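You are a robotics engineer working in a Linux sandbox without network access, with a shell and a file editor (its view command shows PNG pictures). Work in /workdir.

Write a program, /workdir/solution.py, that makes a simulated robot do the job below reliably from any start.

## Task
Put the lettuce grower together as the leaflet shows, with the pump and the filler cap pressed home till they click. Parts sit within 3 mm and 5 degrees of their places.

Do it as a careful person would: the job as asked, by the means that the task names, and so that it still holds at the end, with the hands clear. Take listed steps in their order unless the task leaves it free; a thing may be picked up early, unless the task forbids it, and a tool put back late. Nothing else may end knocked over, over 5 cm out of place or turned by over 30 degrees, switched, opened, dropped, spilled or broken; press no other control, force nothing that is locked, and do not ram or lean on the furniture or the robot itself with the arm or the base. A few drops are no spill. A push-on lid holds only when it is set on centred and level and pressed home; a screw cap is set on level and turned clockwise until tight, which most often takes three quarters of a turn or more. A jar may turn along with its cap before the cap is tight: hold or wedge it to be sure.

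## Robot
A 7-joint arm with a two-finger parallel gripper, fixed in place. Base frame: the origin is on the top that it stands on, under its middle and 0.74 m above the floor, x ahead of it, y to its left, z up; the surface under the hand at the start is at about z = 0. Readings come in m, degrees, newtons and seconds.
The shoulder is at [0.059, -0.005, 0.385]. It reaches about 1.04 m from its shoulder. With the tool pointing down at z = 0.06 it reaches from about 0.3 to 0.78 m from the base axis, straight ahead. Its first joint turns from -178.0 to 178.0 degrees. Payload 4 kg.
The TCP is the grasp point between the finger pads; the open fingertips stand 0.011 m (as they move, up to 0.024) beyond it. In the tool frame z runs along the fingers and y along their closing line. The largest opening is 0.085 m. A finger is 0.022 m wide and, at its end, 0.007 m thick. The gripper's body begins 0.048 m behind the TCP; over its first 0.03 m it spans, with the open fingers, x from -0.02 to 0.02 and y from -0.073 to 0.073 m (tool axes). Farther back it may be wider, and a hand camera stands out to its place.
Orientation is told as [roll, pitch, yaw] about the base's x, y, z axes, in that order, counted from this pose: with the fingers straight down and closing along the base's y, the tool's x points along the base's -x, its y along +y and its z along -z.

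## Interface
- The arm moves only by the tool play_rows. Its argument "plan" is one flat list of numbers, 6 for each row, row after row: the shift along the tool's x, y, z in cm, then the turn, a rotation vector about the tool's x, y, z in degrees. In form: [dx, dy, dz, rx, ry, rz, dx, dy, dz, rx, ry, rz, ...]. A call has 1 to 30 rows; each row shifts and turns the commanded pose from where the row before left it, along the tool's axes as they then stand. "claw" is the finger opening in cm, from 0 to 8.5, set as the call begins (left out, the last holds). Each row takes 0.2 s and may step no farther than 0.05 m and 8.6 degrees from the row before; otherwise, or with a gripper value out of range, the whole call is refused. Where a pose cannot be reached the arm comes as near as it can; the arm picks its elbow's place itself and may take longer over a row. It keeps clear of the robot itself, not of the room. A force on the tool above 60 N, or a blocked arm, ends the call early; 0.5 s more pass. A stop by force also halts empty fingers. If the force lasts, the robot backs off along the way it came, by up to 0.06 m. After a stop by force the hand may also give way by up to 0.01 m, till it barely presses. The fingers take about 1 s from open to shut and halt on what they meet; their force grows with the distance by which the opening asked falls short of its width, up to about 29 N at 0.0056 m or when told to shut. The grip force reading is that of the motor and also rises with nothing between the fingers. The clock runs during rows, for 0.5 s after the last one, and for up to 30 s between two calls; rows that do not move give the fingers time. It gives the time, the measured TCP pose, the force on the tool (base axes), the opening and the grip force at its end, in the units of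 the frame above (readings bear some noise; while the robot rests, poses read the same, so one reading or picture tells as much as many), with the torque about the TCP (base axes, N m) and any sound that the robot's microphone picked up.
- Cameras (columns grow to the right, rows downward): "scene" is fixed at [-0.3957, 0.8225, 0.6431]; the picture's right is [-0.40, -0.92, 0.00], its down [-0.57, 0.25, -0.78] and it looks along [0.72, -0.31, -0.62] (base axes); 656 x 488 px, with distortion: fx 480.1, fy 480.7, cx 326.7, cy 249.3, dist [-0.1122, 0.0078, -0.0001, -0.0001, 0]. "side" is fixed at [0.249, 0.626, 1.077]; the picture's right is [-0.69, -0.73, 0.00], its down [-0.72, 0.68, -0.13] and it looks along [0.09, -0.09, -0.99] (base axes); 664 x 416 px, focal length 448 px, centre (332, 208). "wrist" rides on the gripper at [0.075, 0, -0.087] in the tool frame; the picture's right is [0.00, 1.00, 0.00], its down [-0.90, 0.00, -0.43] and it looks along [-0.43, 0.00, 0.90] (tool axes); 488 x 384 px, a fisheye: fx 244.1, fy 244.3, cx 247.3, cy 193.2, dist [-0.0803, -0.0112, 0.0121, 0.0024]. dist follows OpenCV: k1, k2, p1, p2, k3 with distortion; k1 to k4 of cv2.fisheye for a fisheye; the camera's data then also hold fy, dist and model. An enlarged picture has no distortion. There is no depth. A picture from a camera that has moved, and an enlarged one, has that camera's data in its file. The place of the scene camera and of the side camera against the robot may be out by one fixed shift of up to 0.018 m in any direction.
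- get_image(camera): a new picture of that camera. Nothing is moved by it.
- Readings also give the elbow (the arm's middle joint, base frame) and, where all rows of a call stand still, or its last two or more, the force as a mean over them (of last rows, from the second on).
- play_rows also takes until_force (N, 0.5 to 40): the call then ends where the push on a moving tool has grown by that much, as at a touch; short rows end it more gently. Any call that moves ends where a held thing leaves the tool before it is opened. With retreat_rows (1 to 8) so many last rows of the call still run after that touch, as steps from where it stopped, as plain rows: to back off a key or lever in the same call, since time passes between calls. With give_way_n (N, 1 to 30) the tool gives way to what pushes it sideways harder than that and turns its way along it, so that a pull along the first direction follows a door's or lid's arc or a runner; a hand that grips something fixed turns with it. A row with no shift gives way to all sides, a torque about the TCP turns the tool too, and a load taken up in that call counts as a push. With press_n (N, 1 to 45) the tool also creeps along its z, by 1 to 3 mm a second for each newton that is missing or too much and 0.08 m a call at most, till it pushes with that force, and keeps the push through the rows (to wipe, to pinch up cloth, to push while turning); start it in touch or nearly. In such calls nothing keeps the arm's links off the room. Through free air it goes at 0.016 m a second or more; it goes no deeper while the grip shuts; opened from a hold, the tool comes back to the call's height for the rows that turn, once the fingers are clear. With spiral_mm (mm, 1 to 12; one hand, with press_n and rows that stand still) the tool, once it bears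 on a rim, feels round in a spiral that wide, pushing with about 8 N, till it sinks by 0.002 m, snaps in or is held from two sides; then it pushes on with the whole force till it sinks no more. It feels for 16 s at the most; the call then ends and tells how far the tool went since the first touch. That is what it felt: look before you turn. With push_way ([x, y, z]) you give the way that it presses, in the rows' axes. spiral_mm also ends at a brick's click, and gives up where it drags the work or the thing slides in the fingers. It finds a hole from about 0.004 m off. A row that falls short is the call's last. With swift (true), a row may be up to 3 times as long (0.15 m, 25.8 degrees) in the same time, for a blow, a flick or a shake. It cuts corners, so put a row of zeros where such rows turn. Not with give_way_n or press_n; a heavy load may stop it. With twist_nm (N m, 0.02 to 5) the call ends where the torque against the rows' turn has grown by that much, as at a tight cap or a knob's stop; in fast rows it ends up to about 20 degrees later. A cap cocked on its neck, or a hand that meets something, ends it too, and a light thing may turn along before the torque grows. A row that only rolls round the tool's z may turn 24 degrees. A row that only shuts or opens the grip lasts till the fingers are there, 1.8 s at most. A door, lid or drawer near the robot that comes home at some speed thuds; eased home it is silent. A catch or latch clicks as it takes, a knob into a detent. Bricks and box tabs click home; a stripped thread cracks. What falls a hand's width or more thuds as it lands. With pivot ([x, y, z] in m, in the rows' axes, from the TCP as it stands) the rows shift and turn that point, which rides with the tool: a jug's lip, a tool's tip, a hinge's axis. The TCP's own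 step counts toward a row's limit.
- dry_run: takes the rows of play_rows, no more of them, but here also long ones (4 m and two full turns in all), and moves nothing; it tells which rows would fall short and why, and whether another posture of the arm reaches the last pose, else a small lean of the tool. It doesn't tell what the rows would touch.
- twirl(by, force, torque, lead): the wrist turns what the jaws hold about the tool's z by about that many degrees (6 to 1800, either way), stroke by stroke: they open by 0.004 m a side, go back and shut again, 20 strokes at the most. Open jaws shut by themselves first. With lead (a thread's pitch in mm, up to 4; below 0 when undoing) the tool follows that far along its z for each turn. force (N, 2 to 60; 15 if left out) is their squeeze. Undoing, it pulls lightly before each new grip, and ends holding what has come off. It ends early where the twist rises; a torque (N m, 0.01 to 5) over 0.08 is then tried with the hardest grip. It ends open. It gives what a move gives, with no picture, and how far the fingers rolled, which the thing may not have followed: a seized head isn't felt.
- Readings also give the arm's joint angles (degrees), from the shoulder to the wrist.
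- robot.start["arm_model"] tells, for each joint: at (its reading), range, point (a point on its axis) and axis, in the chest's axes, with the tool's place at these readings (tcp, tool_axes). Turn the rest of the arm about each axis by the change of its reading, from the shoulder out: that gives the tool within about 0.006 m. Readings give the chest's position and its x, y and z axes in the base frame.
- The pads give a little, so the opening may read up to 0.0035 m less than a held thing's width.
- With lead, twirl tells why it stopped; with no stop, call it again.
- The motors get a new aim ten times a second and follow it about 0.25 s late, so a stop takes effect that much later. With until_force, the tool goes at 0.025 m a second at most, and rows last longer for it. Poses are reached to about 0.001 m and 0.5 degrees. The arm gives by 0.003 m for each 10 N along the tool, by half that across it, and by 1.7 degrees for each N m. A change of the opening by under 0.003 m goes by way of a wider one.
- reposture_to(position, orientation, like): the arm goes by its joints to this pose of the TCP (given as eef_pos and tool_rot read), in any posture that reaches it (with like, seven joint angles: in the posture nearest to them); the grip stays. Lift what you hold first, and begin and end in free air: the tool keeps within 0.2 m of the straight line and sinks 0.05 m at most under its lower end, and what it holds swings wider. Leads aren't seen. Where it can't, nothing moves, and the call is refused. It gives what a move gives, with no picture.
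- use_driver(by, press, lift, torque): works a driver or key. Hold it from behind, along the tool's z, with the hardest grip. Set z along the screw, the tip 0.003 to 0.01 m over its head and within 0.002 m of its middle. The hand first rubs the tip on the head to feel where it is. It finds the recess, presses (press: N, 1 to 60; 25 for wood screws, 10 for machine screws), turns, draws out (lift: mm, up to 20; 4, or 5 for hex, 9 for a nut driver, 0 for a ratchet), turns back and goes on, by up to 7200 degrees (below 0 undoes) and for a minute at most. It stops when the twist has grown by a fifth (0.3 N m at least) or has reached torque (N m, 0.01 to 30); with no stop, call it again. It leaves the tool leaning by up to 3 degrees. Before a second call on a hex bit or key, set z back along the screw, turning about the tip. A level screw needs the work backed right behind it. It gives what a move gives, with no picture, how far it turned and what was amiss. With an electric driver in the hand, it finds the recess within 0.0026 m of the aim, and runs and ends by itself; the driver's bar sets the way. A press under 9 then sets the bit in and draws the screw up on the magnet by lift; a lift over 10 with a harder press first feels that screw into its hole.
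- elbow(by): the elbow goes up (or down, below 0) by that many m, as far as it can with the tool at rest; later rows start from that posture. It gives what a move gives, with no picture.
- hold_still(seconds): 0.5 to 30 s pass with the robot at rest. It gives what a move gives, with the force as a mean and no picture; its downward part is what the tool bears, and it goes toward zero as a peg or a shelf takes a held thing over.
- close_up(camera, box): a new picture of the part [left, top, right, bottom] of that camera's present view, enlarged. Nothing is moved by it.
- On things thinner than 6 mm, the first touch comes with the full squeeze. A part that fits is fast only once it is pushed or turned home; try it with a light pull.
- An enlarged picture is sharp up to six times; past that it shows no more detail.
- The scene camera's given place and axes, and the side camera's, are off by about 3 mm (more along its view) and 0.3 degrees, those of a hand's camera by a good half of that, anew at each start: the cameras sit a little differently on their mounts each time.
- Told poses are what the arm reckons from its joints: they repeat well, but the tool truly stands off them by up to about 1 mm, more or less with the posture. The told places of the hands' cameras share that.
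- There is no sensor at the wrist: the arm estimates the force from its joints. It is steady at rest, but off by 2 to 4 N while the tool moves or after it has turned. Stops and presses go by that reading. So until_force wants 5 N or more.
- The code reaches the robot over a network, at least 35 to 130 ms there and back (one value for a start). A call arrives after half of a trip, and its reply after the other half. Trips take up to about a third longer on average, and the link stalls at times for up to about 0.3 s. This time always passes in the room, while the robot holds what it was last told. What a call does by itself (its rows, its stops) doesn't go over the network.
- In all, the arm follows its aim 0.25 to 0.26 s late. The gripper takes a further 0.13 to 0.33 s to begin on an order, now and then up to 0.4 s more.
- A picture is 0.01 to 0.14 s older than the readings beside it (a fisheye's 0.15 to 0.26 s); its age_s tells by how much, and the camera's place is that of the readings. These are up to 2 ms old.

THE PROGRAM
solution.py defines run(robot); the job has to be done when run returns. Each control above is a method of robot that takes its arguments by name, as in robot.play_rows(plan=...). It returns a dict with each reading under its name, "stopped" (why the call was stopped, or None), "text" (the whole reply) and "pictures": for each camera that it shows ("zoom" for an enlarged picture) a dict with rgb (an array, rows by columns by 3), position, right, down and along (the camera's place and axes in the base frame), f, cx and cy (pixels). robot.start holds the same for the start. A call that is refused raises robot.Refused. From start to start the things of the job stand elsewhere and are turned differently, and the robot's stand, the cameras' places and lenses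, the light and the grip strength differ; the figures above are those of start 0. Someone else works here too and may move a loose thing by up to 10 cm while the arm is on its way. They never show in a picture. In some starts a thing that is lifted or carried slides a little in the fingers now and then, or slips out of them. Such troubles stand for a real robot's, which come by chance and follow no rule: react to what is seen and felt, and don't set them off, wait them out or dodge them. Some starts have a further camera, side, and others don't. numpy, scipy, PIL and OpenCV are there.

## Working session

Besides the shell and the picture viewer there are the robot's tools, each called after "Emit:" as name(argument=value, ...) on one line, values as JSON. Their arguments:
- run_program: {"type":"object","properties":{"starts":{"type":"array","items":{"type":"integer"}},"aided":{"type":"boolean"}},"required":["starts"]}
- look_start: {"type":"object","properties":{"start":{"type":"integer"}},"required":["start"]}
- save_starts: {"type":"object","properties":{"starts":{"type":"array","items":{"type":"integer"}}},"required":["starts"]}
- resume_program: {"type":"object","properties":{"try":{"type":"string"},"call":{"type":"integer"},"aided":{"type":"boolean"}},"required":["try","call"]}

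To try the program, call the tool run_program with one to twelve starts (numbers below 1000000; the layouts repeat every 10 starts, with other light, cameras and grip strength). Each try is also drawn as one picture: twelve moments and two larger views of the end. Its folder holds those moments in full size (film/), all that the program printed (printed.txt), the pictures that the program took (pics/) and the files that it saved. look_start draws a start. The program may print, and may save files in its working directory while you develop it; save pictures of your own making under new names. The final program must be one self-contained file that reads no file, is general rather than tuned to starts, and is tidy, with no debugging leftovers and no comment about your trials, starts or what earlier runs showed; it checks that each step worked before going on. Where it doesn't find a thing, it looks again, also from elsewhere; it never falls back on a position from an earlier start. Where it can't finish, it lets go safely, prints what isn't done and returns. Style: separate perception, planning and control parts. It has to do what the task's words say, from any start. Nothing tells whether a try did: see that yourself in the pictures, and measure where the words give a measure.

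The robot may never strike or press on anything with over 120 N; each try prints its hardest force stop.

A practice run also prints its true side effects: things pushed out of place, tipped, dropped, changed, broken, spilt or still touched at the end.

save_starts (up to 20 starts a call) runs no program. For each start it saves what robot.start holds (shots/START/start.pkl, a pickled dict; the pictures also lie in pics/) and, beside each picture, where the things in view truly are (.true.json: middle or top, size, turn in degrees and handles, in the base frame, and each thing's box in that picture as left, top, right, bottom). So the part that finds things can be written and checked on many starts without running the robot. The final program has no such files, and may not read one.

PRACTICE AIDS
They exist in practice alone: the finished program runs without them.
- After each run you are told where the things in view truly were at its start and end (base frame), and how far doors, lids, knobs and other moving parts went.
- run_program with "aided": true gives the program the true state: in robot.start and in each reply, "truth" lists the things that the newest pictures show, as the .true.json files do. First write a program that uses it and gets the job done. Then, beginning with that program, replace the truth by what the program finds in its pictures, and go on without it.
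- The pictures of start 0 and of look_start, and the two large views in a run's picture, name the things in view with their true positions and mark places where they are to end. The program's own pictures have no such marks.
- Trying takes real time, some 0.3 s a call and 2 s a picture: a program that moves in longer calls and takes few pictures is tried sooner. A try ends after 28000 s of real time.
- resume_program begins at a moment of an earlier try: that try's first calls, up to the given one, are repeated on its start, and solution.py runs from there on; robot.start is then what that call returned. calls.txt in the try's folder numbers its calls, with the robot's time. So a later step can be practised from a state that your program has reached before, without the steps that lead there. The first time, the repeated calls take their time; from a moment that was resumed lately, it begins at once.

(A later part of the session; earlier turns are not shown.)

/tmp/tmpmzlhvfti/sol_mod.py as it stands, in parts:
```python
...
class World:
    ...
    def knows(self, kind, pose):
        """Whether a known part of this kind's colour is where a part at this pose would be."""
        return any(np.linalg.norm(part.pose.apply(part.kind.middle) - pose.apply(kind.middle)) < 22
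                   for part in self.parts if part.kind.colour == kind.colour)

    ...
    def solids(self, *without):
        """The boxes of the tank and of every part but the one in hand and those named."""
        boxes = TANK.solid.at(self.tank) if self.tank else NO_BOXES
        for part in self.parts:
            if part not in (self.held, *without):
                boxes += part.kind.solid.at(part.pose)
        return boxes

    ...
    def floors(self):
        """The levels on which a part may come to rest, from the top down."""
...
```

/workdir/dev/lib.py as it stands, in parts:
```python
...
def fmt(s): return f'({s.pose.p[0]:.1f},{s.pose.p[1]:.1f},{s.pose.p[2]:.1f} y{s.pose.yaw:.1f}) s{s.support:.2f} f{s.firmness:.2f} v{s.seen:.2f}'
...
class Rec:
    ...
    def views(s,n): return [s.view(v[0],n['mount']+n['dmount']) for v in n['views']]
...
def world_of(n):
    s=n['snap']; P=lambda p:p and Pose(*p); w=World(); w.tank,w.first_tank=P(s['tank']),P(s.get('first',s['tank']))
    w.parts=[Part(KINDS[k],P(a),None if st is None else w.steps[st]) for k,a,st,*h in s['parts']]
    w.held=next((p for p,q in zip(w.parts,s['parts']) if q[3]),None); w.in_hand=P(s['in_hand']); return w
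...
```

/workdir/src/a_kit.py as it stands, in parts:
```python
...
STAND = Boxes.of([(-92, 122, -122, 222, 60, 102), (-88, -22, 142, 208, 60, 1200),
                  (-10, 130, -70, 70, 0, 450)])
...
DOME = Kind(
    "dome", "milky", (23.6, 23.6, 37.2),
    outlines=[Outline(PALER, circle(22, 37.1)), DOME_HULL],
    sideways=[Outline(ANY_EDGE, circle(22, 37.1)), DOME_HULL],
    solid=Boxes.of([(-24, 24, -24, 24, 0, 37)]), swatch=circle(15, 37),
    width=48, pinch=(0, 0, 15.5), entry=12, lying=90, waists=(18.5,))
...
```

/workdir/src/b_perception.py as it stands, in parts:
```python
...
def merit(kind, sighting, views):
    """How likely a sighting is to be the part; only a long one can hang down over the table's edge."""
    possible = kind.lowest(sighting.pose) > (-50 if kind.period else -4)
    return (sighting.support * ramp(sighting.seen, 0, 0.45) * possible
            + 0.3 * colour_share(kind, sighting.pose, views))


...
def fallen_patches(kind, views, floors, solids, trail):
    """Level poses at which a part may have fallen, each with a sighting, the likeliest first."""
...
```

View /workdir/v.png

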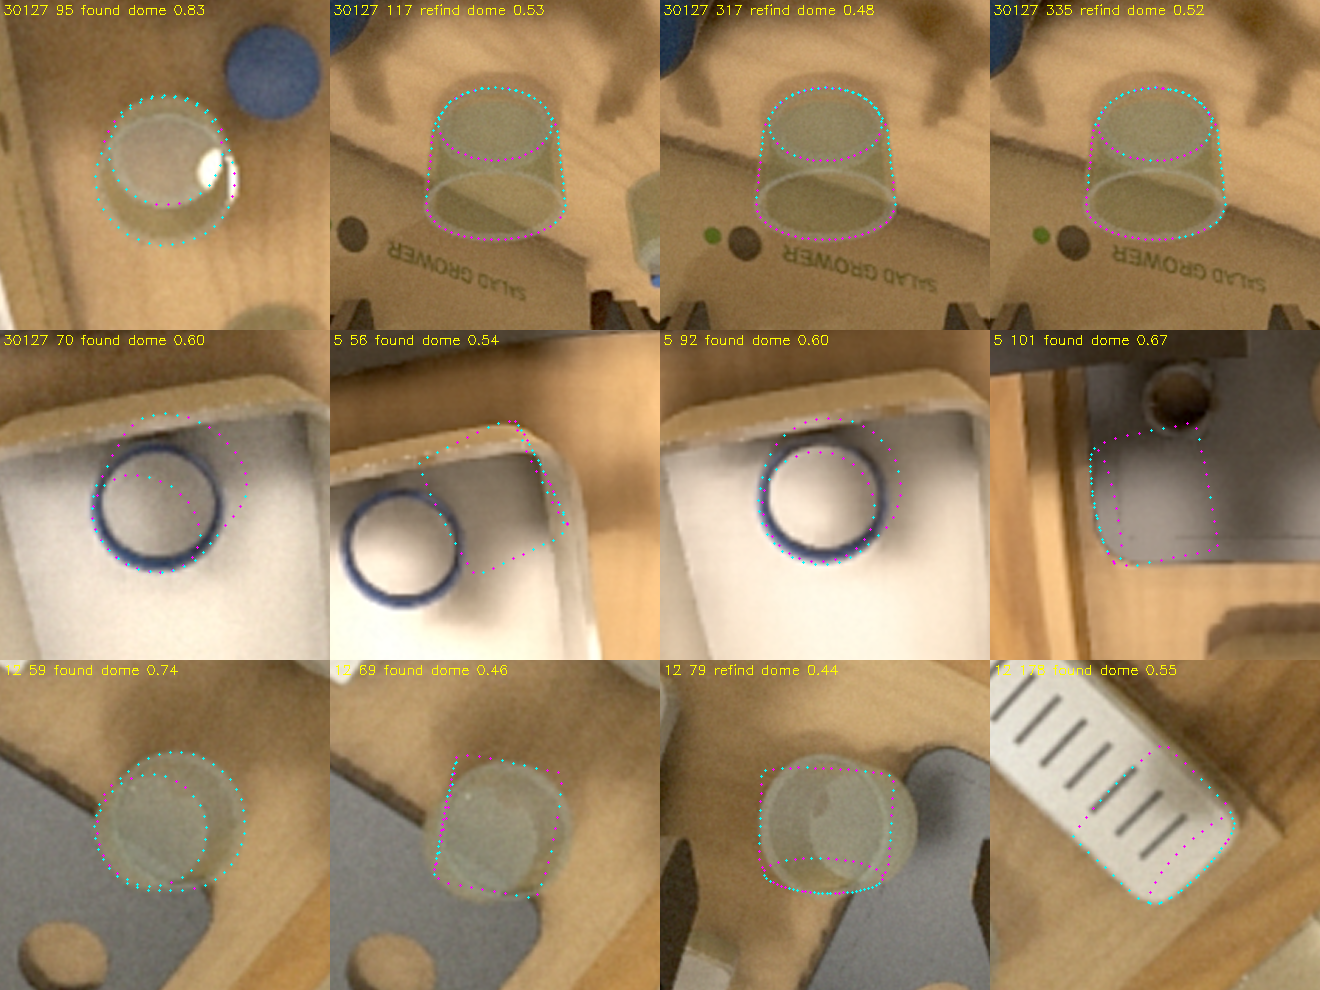

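```bash
cd /workdir/dev; grep -n "WRIST_AND_CAMERA =" -B3 -A22 ../src/a_kit.py; grep -n "^def colour_patches" -A26 ../src/b_perception.py; cat > t_rank.py <<'EOF'
from lib import *
r=Rec(sys.argv[1]); seen=set()
for n in r.notes:
    if n['tag']=='guess dome' and n['call']<int(sys.argv[2]):
        key=tuple(v[0] for v in n['views'])
        if key in seen: continue
        seen.add(key); w=world_of(n); V=r.views(n)
        T=[t for t in n['truth'] if 'dome' in t['name'] and t['tilt']>10]; print(n['call'],len(V),'views; true',[(t['centre'],t['tilt']) for t in T])
        for patch,g in fallen_patches(DOME,V,w.floors(),STAND+w.solids(),[]):
            if not w.knows(DOME,g.pose): print('    ',patch.p.round(),fmt(g),f't{g.pose.tilt:.0f} merit {merit(DOME,g,V):.2f}')
EOF
python3 t_rank.py 068_start5 90; python3 t_rank.py 068_start30127 92
```

```text
172-MAST_HEAD = np.array([(-15.0, 130.0, 825.0), (-15.0, 220.0, 825.0)])    # the ends of its middle line
173-STAND = Boxes.of([(-92, 122, -122, 222, 60, 102), (-88, -22, 142, 208, 60, 1200),
174-                  (-10, 130, -70, 70, 0, 450)])
175:WRIST_AND_CAMERA = Boxes.of([(-43, 43, -45, 45, -320, -95), (35, 98, -45, 45, -160, -85)])
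176-BOARD_TOP = 12.0
177-
178-
179-def fingertip(width):
180-    """How far the fingertips stand beyond the TCP at this opening."""
181-    return 24.0 - 57.2 + np.sqrt(57.2 ** 2 - (width / 2 - 4.6) ** 2)
182-
183-
184-def finger_boxes(width):
185-    """The fingers and the palm, in the tool frame."""
186-    half, tip = width / 2, fingertip(width)
187-    boxes = [(-37, 37, -38, 38, -100, -65)]
188-    for side in (-1, 1):
189-        boxes += [(-11, 11, side * half, side * (half + 7.5), tip - 38, tip),
190-                  (-14, 14, side * (half + 1), side * (half + 16), tip - 48, tip - 20),
191-                  (-20, 20, side * (half + 1), side * min(half + 36, 73), tip - 72, tip - 48),
192-                  (-20, 20, side * half / 2, side * (half / 2 + 55), -95, tip - 60)]
193-    return Boxes.of(boxes)
194-
195-
196-def hand_boxes(width):
197-    """The whole hand, in the tool frame."""
362:def colour_patches(kind, views, area, z, others):
363-    """Level poses on a plane at which a patch has a part's colour and footprint."""
364-    plane, half = Map(area, z, cell=4), kind.size[:2]
365-    seen = [plane.seen_in(view, others) for view in views]
366-    match = sum(view.match(kind.colour, plane.points) * mask
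367-                for view, mask in zip(views, seen)) / np.maximum(sum(seen), 1)
368-    yaws = np.arange(0, 180, 6) if kind.period else [0]
369-    scores = np.stack([cv2.filter2D(match.astype(np.float32), -1, patch_kernel(half, 4, yaw))
370-                       for yaw in yaws])
371-    turns = area.frame.yaw + np.array(yaws)[scores.argmax(0)]
372-    return [Pose.level(*plane.points[cell], turns[cell])
373-            for cell in plane.peaks(scores.max(0), half[1], 3 * KIT[kind] + 3, least=0.15)]
374-
375-
376-def coloured_candidates(kind, views, area, foot, others):
377-    """Rough poses at which a part may stand, by its colour."""
378-    z = foot + kind.size[2] * (1 if kind.period or kind is DOME else 0.6)
379-    return [patch.at_height(foot) @ Pose.level(0, 0, 0, flip)
380-            for patch in colour_patches(kind, views, area, z, others)
381-            for flip in ((0, 180) if kind.period else (0,))]
382-
383-
384-def bar_score(views, feet, axes, others):
385-    """How well the pictures show two edges a post's width apart along each axis from a foot."""
386-    points = feet[:, None] + np.linspace(0.1, 0.95, 8)[:, None] * POST.size[2] * axes[:, None]
387-    total, count = 0, 4
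388-    for view in views:
48 2 views; true [([0.43, 0.363, 0.031], 180)]
     [292. 276.  16.] (296.4,294.6,39.8 y-123.1) s0.68 f0.39 v0.70 t90 merit 0.92
     [264. 276.  16.] (267.5,279.2,39.8 y-17.7) s0.55 f0.28 v0.78 t90 merit 0.85
     [ -4. 264.  12.] (-30.5,259.3,35.8 y-88.2) s0.86 f0.23 v0.29 t90 merit 0.84
     [264. 224.  16.] (268.1,236.6,39.8 y72.8) s0.46 f0.35 v0.87 t90 merit 0.75
     [112. 416.  12.] (119.8,399.1,35.8 y96.1) s0.61 f0.47 v0.64 t90 merit 0.71
     [116. 364.  12.] (120.2,382.3,35.8 y-102.1) s0.46 f0.25 v0.64 t90 merit 0.62
     [184. 416.  12.] (180.6,400.8,35.8 y91.0) s0.38 f0.28 v0.79 t90 merit 0.47
     [480. 276.  16.] (481.5,255.9,39.8 y-8.8) s0.16 f0.03 v0.29 t90 merit 0.40
     [420. 276.  16.] (453.2,289.1,39.8 y123.9) s0.32 f0.07 v0.43 t90 merit 0.31
     [448. 276.  16.] (469.1,290.9,39.8 y93.7) s0.28 f0.12 v0.78 t90 merit 0.28
     [412. 276.  16.] (448.1,289.2,39.8 y131.6) s0.28 f0.05 v0.40 t90 merit 0.25
     [436. 276.  16.] (457.8,265.6,39.8 y100.8) s0.13 f0.02 v0.42 t90 merit 0.20
     [416. 276.  16.] (447.2,288.1,39.8 y126.6) s0.21 f0.04 v0.40 t90 merit 0.19
     [408. 276.  16.] (386.1,293.4,39.8 y35.6) s0.17 f0.03 v0.41 t90 merit 0.18
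     [444. 276.  16.] (479.6,283.1,39.8 y136.3) s0.04 f0.00 v0.33 t90 merit 0.08
     [440. 276.  16.] (455.5,274.2,39.8 y68.2) s0.04 f0.00 v0.32 t90 merit 0.07
70 4 views; true [([0.43, 0.363, 0.031], 180)]
     [264. 288.  16.] (263.2,276.9,39.8 y-27.1) s0.51 f0.28 v0.57 t90 merit 0.80
     [264. 228.  16.] (263.9,239.4,39.8 y49.7) s0.41 f0.25 v0.60 t90 merit 0.71
     [348. 228.  16.] (330.8,260.1,39.8 y-125.4) s0.27 f0.16 v0.66 t90 merit 0.57
     [168. 224.  12.] (159.2,215.7,35.8 y-66.1) s0.47 f0.18 v0.31 t90 merit 0.54
     [260. 320.  16.] (256.9,309.2,39.8 y-169.5) s0.40 f0.15 v0.47 t90 merit 0.53
     [-236.  130.    0.] (-227.3,132.3,0.0 y-0.0) s0.43 f0.27 v0.35 t0 merit 0.49
     [172. 188.  12.] (171.3,200.7,35.8 y-104.7) s0.59 f0.42 v0.28 t90 merit 0.46
     [480. 228.  16.] (510.3,196.7,39.8 y121.9) s0.25 f0.15 v0.41 t90 merit 0.45
     [404. 228.  16.] (383.0,238.9,39.8 y-73.3) s0.13 f0.06 v0.49 t90 merit 0.42
     [480. 280.  16.] (483.5,314.6,39.8 y-57.7) s0.25 f0.15 v0.39 t90 merit 0.40
     [116. 232.  12.] (96.8,247.4,35.8 y-60.2) s0.45 f0.11 v0.19 t90 merit 0.38
     [512. 276.  16.] (532.9,306.3,39.8 y-141.5) s0.18 f0.13 v0.35 t90 merit 0.30
88 2 views; true [([0.43, 0.363, 0.031], 180)]
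     [264. 284.  16.] (256.3,272.5,39.8 y-3.7) s0.55 f0.39 v0.90 t90 merit 0.85
     [180. 192.  12.] (177.1,213.4,35.8 y-87.9) s0.51 f0.35 v0.72 t90 merit 0.69
     [264. 228.  16.] (224.4,228.5,39.8 y17.5) s0.39 f0.20 v0.81 t90 merit 0.66
     [176. 232.  12.] (177.0,219.7,35.8 y-85.2) s0.43 f0.17 v0.75 t90 merit 0.64
     [108. 240.  12.] (126.1,246.5,35.8 y-178.3) s0.68 f0.27 v0.33 t90 merit 0.60
     [180. 292.  12.] (177.0,285.1,35.8 y82.4) s0.35 f0.15 v0.75 t90 merit 0.56
     [408. 284.  16.] (394.0,290.3,39.8 y89.6) s0.47 f0.08 v0.80 t90 merit 0.47
     [448. 284.  16.] (446.5,288.9,39.8 y14.2) s0.24 f0.08 v0.51 t90 merit 0.42
     [444. 284.  16.] (447.2,288.7,39.8 y17.9) s0.23 f0.06 v0.46 t90 merit 0.39
     [184. 400.  12.] (166.4,413.4,35.8 y-7.2) s0.34 f0.23 v0.78 t90 merit 0.39
     [436. 284.  16.] (446.9,288.6,39.8 y67.8) s0.38 f0.23 v0.52 t90 merit 0.38
     [412. 284.  16.] (444.7,286.9,39.8 y126.5) s0.33 f0.03 v0.46 t90 merit 0.38
     [428. 284.  16.] (445.7,287.0,39.8 y126.6) s0.33 f0.03 v0.46 t90 merit 0.37
     [416. 284.  16.] (445.9,287.1,39.8 y126.6) s0.33 f0.03 v0.46 t90 merit 0.37
     [432. 284.  16.] (449.0,288.9,39.8 y65.2) s0.36 f0.21 v0.50 t90 merit 0.36
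     [480. 284.  16.] (495.7,294.0,39.8 y140.2) s0.31 f0.21 v0.51 t90 merit 0.35
     [420. 284.  16.] (447.6,286.9,39.8 y122.9) s0.32 f0.04 v0.47 t90 merit 0.35
48 2 views; true [([0.357, 0.372, 0.031], 180)]
     [267. 280.  16.] (263.9,278.1,39.8 y-11.3) s0.59 f0.29 v0.74 t90 merit 0.87
     [291. 276.  16.] (263.9,278.1,39.8 y-11.2) s0.59 f0.29 v0.74 t90 merit 0.87
     [267. 224.  16.] (262.3,238.6,39.8 y57.3) s0.48 f0.21 v0.86 t90 merit 0.78
     [ -5. 265.  12.] (-12.6,254.6,35.8 y-143.6) s0.62 f0.19 v0.30 t90 merit 0.72
     [ -9. 349.  12.] (-5.6,344.7,35.8 y-172.5) s0.50 f0.15 v0.36 t90 merit 0.70
     [359. 372.  12.] (368.3,361.8,35.8 y141.1) s0.57 f0.48 v0.96 t90 merit 0.60
     [179. 416.  12.] (191.9,413.7,35.8 y-178.9) s0.43 f0.24 v0.74 t90 merit 0.51
     [479. 276.  16.] (485.4,242.5,39.8 y19.0) s0.22 f0.10 v0.50 t90 merit 0.43
     [443. 276.  16.] (450.4,292.9,39.8 y52.5) s0.30 f0.09 v0.46 t90 merit 0.30
     [439. 276.  16.] (411.5,294.9,39.8 y42.3) s0.29 f0.08 v0.43 t90 merit 0.28
     [415. 276.  16.] (385.1,293.2,39.8 y43.7) s0.29 f0.10 v0.43 t90 merit 0.28
     [435. 276.  16.] (465.4,290.2,39.8 y131.4) s0.23 f0.05 v0.42 t90 merit 0.21
     [447. 276.  16.] (447.2,277.8,39.8 y36.8) s0.12 f0.01 v0.38 t90 merit 0.21
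     [423. 276.  16.] (398.3,295.2,39.8 y41.4) s0.19 f0.05 v0.43 t90 merit 0.19
     [411. 276.  16.] (397.9,295.3,39.8 y41.0) s0.19 f0.05 v0.43 t90 merit 0.19
     [419. 276.  16.] (383.0,291.5,39.8 y37.3) s0.17 f0.03 v0.42 t90 merit 0.18
66 2 views; true [([0.357, 0.372, 0.031], 180)]
     [263. 288.  16.] (257.2,261.2,39.8 y5.2) s0.48 f0.36 v1.00 t90 merit 0.78
     [263. 228.  16.] (291.4,254.9,39.8 y174.1) s0.48 f0.38 v1.00 t90 merit 0.77
     [ -5. 265.  12.] (12.7,246.9,35.8 y91.3) s0.58 f0.52 v0.74 t90 merit 0.74
     [439. 228.  16.] (456.4,227.2,39.8 y-73.4) s0.35 f0.11 v0.47 t90 merit 0.65
     [443. 228.  16.] (456.1,227.2,39.8 y-73.6) s0.35 f0.11 v0.47 t90 merit 0.65
     [303. 228.  16.] (293.2,259.0,39.8 y-158.5) s0.35 f0.20 v1.00 t90 merit 0.64
     [355. 368.  12.] (360.4,385.1,35.8 y-101.0) s0.53 f0.40 v1.00 t90 merit 0.63
     [479. 228.  16.] (517.2,196.8,39.8 y131.1) s0.29 f0.23 v0.52 t90 merit 0.59
     [447. 228.  16.] (452.6,234.2,39.8 y-27.6) s0.29 f0.11 v0.85 t90 merit 0.59
     [179. 404.  12.] (174.0,430.1,35.8 y-78.4) s0.43 f0.31 v0.77 t90 merit 0.58
     [107. 408.  12.] (130.7,403.9,35.8 y169.2) s0.38 f0.21 v0.73 t90 merit 0.58
     [435. 228.  16.] (477.6,233.8,39.8 y-120.2) s0.25 f0.14 v0.70 t90 merit 0.55
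     [423. 228.  16.] (422.0,227.1,39.8 y-63.9) s0.18 f0.09 v0.46 t90 merit 0.48
     [411. 228.  16.] (419.7,225.6,39.8 y-106.7) s0.16 f0.10 v0.44 t90 merit 0.45
     [419. 228.  16.] (386.6,219.4,39.8 y-52.7) s0.11 f0.04 v0.47 t90 merit 0.40
     [415. 228.  16.] (420.1,227.3,39.8 y-106.3) s0.10 f0.04 v0.40 t90 merit 0.39
87 2 views; true [([0.357, 0.372, 0.031], 180)]
     [263. 288.  16.] (254.4,268.7,39.8 y-2.1) s0.54 f0.29 v0.93 t90 merit 0.84
     [355. 368.  12.] (352.3,389.7,35.8 y-77.2) s0.59 f0.49 v1.00 t90 merit 0.68
     [263. 228.  16.] (257.8,242.3,39.8 y-129.9) s0.37 f0.23 v0.58 t90 merit 0.61
     [479. 228.  16.] (517.0,208.7,39.8 y152.4) s0.30 f0.17 v0.62 t90 merit 0.60
     [179. 408.  12.] (176.9,391.9,35.8 y88.8) s0.48 f0.20 v0.73 t90 merit 0.60
     [175. 188.  12.] (169.0,206.7,35.8 y-76.0) s0.44 f0.23 v0.69 t90 merit 0.59
     [307. 228.  16.] (321.0,226.6,39.8 y152.9) s0.28 f0.15 v1.00 t90 merit 0.57
     [479. 288.  16.] (472.2,291.6,39.8 y35.7) s0.47 f0.32 v0.50 t90 merit 0.57
     [179. 320.  12.] (176.9,340.3,35.8 y-90.0) s0.39 f0.34 v0.80 t90 merit 0.55
     [175. 232.  12.] (174.6,222.9,35.8 y82.4) s0.39 f0.29 v0.74 t90 merit 0.54
     [411. 288.  16.] (423.2,288.7,39.8 y89.6) s0.48 f0.09 v0.87 t90 merit 0.48
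     [431. 288.  16.] (449.2,288.9,39.8 y86.1) s0.47 f0.27 v0.86 t90 merit 0.47
     [407. 288.  16.] (414.5,288.5,39.8 y91.2) s0.44 f0.05 v0.86 t90 merit 0.44
     [415. 288.  16.] (446.8,289.4,39.8 y86.7) s0.42 f0.19 v0.87 t90 merit 0.42
     [435. 288.  16.] (447.5,288.7,39.8 y87.1) s0.41 f0.14 v0.86 t90 merit 0.41
     [419. 288.  16.] (447.0,289.1,39.8 y87.4) s0.39 f0.14 v0.86 t90 merit 0.39
     [447. 288.  16.] (466.1,283.3,39.8 y54.8) s0.25 f0.19 v0.48 t90 merit 0.34
```

```bash
cd /workdir; ls; cmp solution.py final_v6.py && echo same; diff -ru src_v6 src | head -300
```

```text
__pycache__
build.sh
dev
final_v1.py
final_v2.py
final_v3.py
final_v4.py
final_v5.py
final_v6.py
m_scene.png
m_side.png
m_wrist.png
pics
runs
shots
solution.py
src
src_v1
src_v2
src_v3
src_v4
src_v5
src_v6
start0
v.png
v1.png
v2.png
same
diff -ru src_v6/a_kit.py src/a_kit.py
--- src_v6/a_kit.py	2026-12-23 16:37:11.041597091 +0000
+++ src/a_kit.py	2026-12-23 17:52:50.585717607 +0000
@@ -255,11 +255,13 @@
     clicks: bool = False
     lying: float = 0.0          # its tilt when it lies on its side; 0 if it cannot
     fallen: list = None         # its outlines when it does not stand upright
+    sideways: list = None       # and when it lies on its side, if these differ again
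     waists: tuple = ()          # heights at which it is then gripped
     mouth: Outline = None       # what alone tells that it is upside down
 
     def __post_init__(self):
         self.fallen = self.fallen or self.outlines
+        self.sideways = self.sideways or self.fallen
         self.points = (self.solid.corners() if self.period
                        else np.vstack([0 * UP, *(outline.points for outline in self.fallen)]))
         self.middle = self.size[2] / 2 * UP
@@ -267,8 +269,11 @@
     def stands(self, pose):
         return pose.tilt < (25 if self.lying else 60)
 
+    def lies(self, pose):
+        return bool(self.lying) and 60 < pose.tilt < 120
+
     def outlines_at(self, pose):
-        return self.outlines if self.stands(pose) else self.fallen
+        return self.outlines if self.stands(pose) else self.sideways if self.lies(pose) else self.fallen
 
     def has_heading(self, pose):
         """Whether a turn about the vertical changes how the part looks."""
@@ -330,7 +335,7 @@
     outlines=[Outline(ANY_EDGE, oblong(11.9, 7.9, 1.8, 0), oblong(11.9, 7.9, 1.8, 218.3),
                       oblong(10.4, 6.4, 0.5, 220.4))],
     solid=Boxes.of([(-12, 12, -8, 8, 0, 220)]), swatch=circle(4, 220),
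-    width=16, pinch=(0, 0, 168), grip_yaws=(0, 180), leans=(25, 32, 39, 45), entry=51,
+    width=16, pinch=(0, 0, 168), grip_yaws=(0, 180), leans=(25, 28, 32, 39, 45), entry=51,
     lying=90, waists=(172,))
 PUMP = Kind(
     "pump", "blue", (20, 20, 36),
@@ -366,10 +371,11 @@
     outlines=[Outline(BROWNER, circle(9.8, 0), circle(14.9, 49.4), circle(14.9, 61.7))],
     solid=Boxes.of([(-15, 15, -15, 15, 0, 62)]), swatch=circle(9, 45),
     width=30, pinch=(0, 0, 52.5), entry=51, lying=84, waists=(47,))
+DOME_HULL = Outline(ANY_EDGE, circle(23.6, 0), circle(23.8, 31.5), circle(22, 37.1))
 DOME = Kind(
     "dome", "milky", (23.6, 23.6, 37.2),
-    outlines=[Outline(PALER, circle(22, 37.1)),
-              Outline(ANY_EDGE, circle(23.6, 0), circle(23.8, 31.5), circle(22, 37.1))],
+    outlines=[Outline(PALER, circle(22, 37.1)), DOME_HULL],
+    sideways=[Outline(ANY_EDGE, circle(22, 37.1)), DOME_HULL],
     solid=Boxes.of([(-24, 24, -24, 24, 0, 37)]), swatch=circle(15, 37),
     width=48, pinch=(0, 0, 15.5), entry=12, lying=90, waists=(18.5,))
 
diff -ru src_v6/b_perception.py src/b_perception.py
--- src_v6/b_perception.py	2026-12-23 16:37:11.041639260 +0000
+++ src/b_perception.py	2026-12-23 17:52:50.587169014 +0000
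@@ -579,6 +579,14 @@
     return leaning if merit(kind, leaning, views) > merit(kind, resting, views) + 0.15 else resting
 
 
+def keep_ends(kind, sighting, before, views, others):
+    """A lying part's ends may look alike; they are taken not to have swapped since an earlier pose."""
+    if not (kind.lies(before) and kind.lies(sighting.pose)) or sighting.pose.R[:, 2] @ before.R[:, 2] > -0.7:
+        return sighting
+    flipped = locate(kind, kind.flipped(sighting.pose), views, span=4, others=others)
+    return flipped if flipped.support > sighting.support - 0.2 else sighting
+
+
 def way_up(kind, pose, view):
     """Settles which way up a hollow part stands, by whether the inner edge of its mouth shows."""
     upright, inverted = sorted((pose, kind.flipped(pose)), key=lambda either: either.tilt)
diff -ru src_v6/c_planning.py src/c_planning.py
--- src_v6/c_planning.py	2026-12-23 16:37:11.041533452 +0000
+++ src/c_planning.py	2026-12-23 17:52:50.588688005 +0000
@@ -145,6 +145,7 @@
         self.parts = []
         self.surveyed = False
         self.trail = []             # spots at which to look first for a lost part
+        self.lost_pose = Pose()     # how it lay, unless it fell
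         self.held = None            # the part in the fingers
         self.in_hand = None         # its pose in the tool frame
 
@@ -168,6 +169,7 @@
         way = np.zeros(3) if spot is None else spot - start
         aside = self.tank.R @ (40, 60, 0)
         self.trail = [(start + 0.3 * way - aside) * (1, 1, 0), (start + 0.8 * way + aside) * (1, 1, 0)]
+        self.lost_pose = part.pose if spot is None else Pose()
         self.parts.remove(part)
 
     def next_part(self, kind):
diff -ru src_v6/d_control.py src/d_control.py
--- src_v6/d_control.py	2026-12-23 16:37:11.041672759 +0000
+++ src/d_control.py	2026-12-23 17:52:50.589164023 +0000
@@ -298,7 +298,8 @@
             return 0.0
         sighting = locate(kind, part.pose, views, others=others)
         note("refind " + kind.name, sighting, views, kind.outlines_at(part.pose))
-        if not plausible(kind, sighting, views, NO_BOXES, 0.38):
+        stayed = sighting.good(0.55) and kind.shift(part.pose, sighting.pose) < 4
+        if not stayed and not plausible(kind, sighting, views, NO_BOXES, 0.38):
             area = Area(Pose(p=part.pose.p), 160, 160)
             found = [s for s in search(kind, views, area, others=others)
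                      if plausible(kind, s, views, others, 0.6) and part.pose.tilt < 1]
@@ -434,7 +435,7 @@
         if kind.mouth and not kind.has_heading(sighting.pose):
             zoom = self.eye.zoom(views[-1], sighting.pose.apply(kind.points))
             sighting.pose = way_up(kind, sighting.pose, zoom)
-        return sighting
+        return keep_ends(kind, sighting, self.world.lost_pose, views, solids)
 
     def take_stock(self, views):
         """Sees whether the small parts near where one was lost have been pushed or knocked over."""
@@ -593,7 +594,7 @@
     def fetch(self, part, step):
         """Takes a part so that it can be fitted, first standing it up or freeing it if need be."""
         seat = self.world.seat_of(step)
-        for _ in range(5):
+        for _ in range(8):
             handling = self.reach_for(part, seat)
             if handling is None:
                 self.clear_way(part, seat)
```

```bash
cd /workdir; cat build.sh; wc -l src/*
```

```text
#!/bin/sh
# ./build.sh shim [exp] -> dev build; ./build.sh -> final (notes stripped)
cd /workdir
cat src/a_kit.py src/b_perception.py src/c_planning.py src/d_control.py > solution.py
if [ -z "$1" ]; then sed -i '/^ *note(/d' solution.py; fi
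for f in "$@"; do cat dev/$f.py >> solution.py; done
python3 -m py_compile solution.py
   391 src/a_kit.py
   595 src/b_perception.py
   664 src/c_planning.py
   808 src/d_control.py
  2458 total
```

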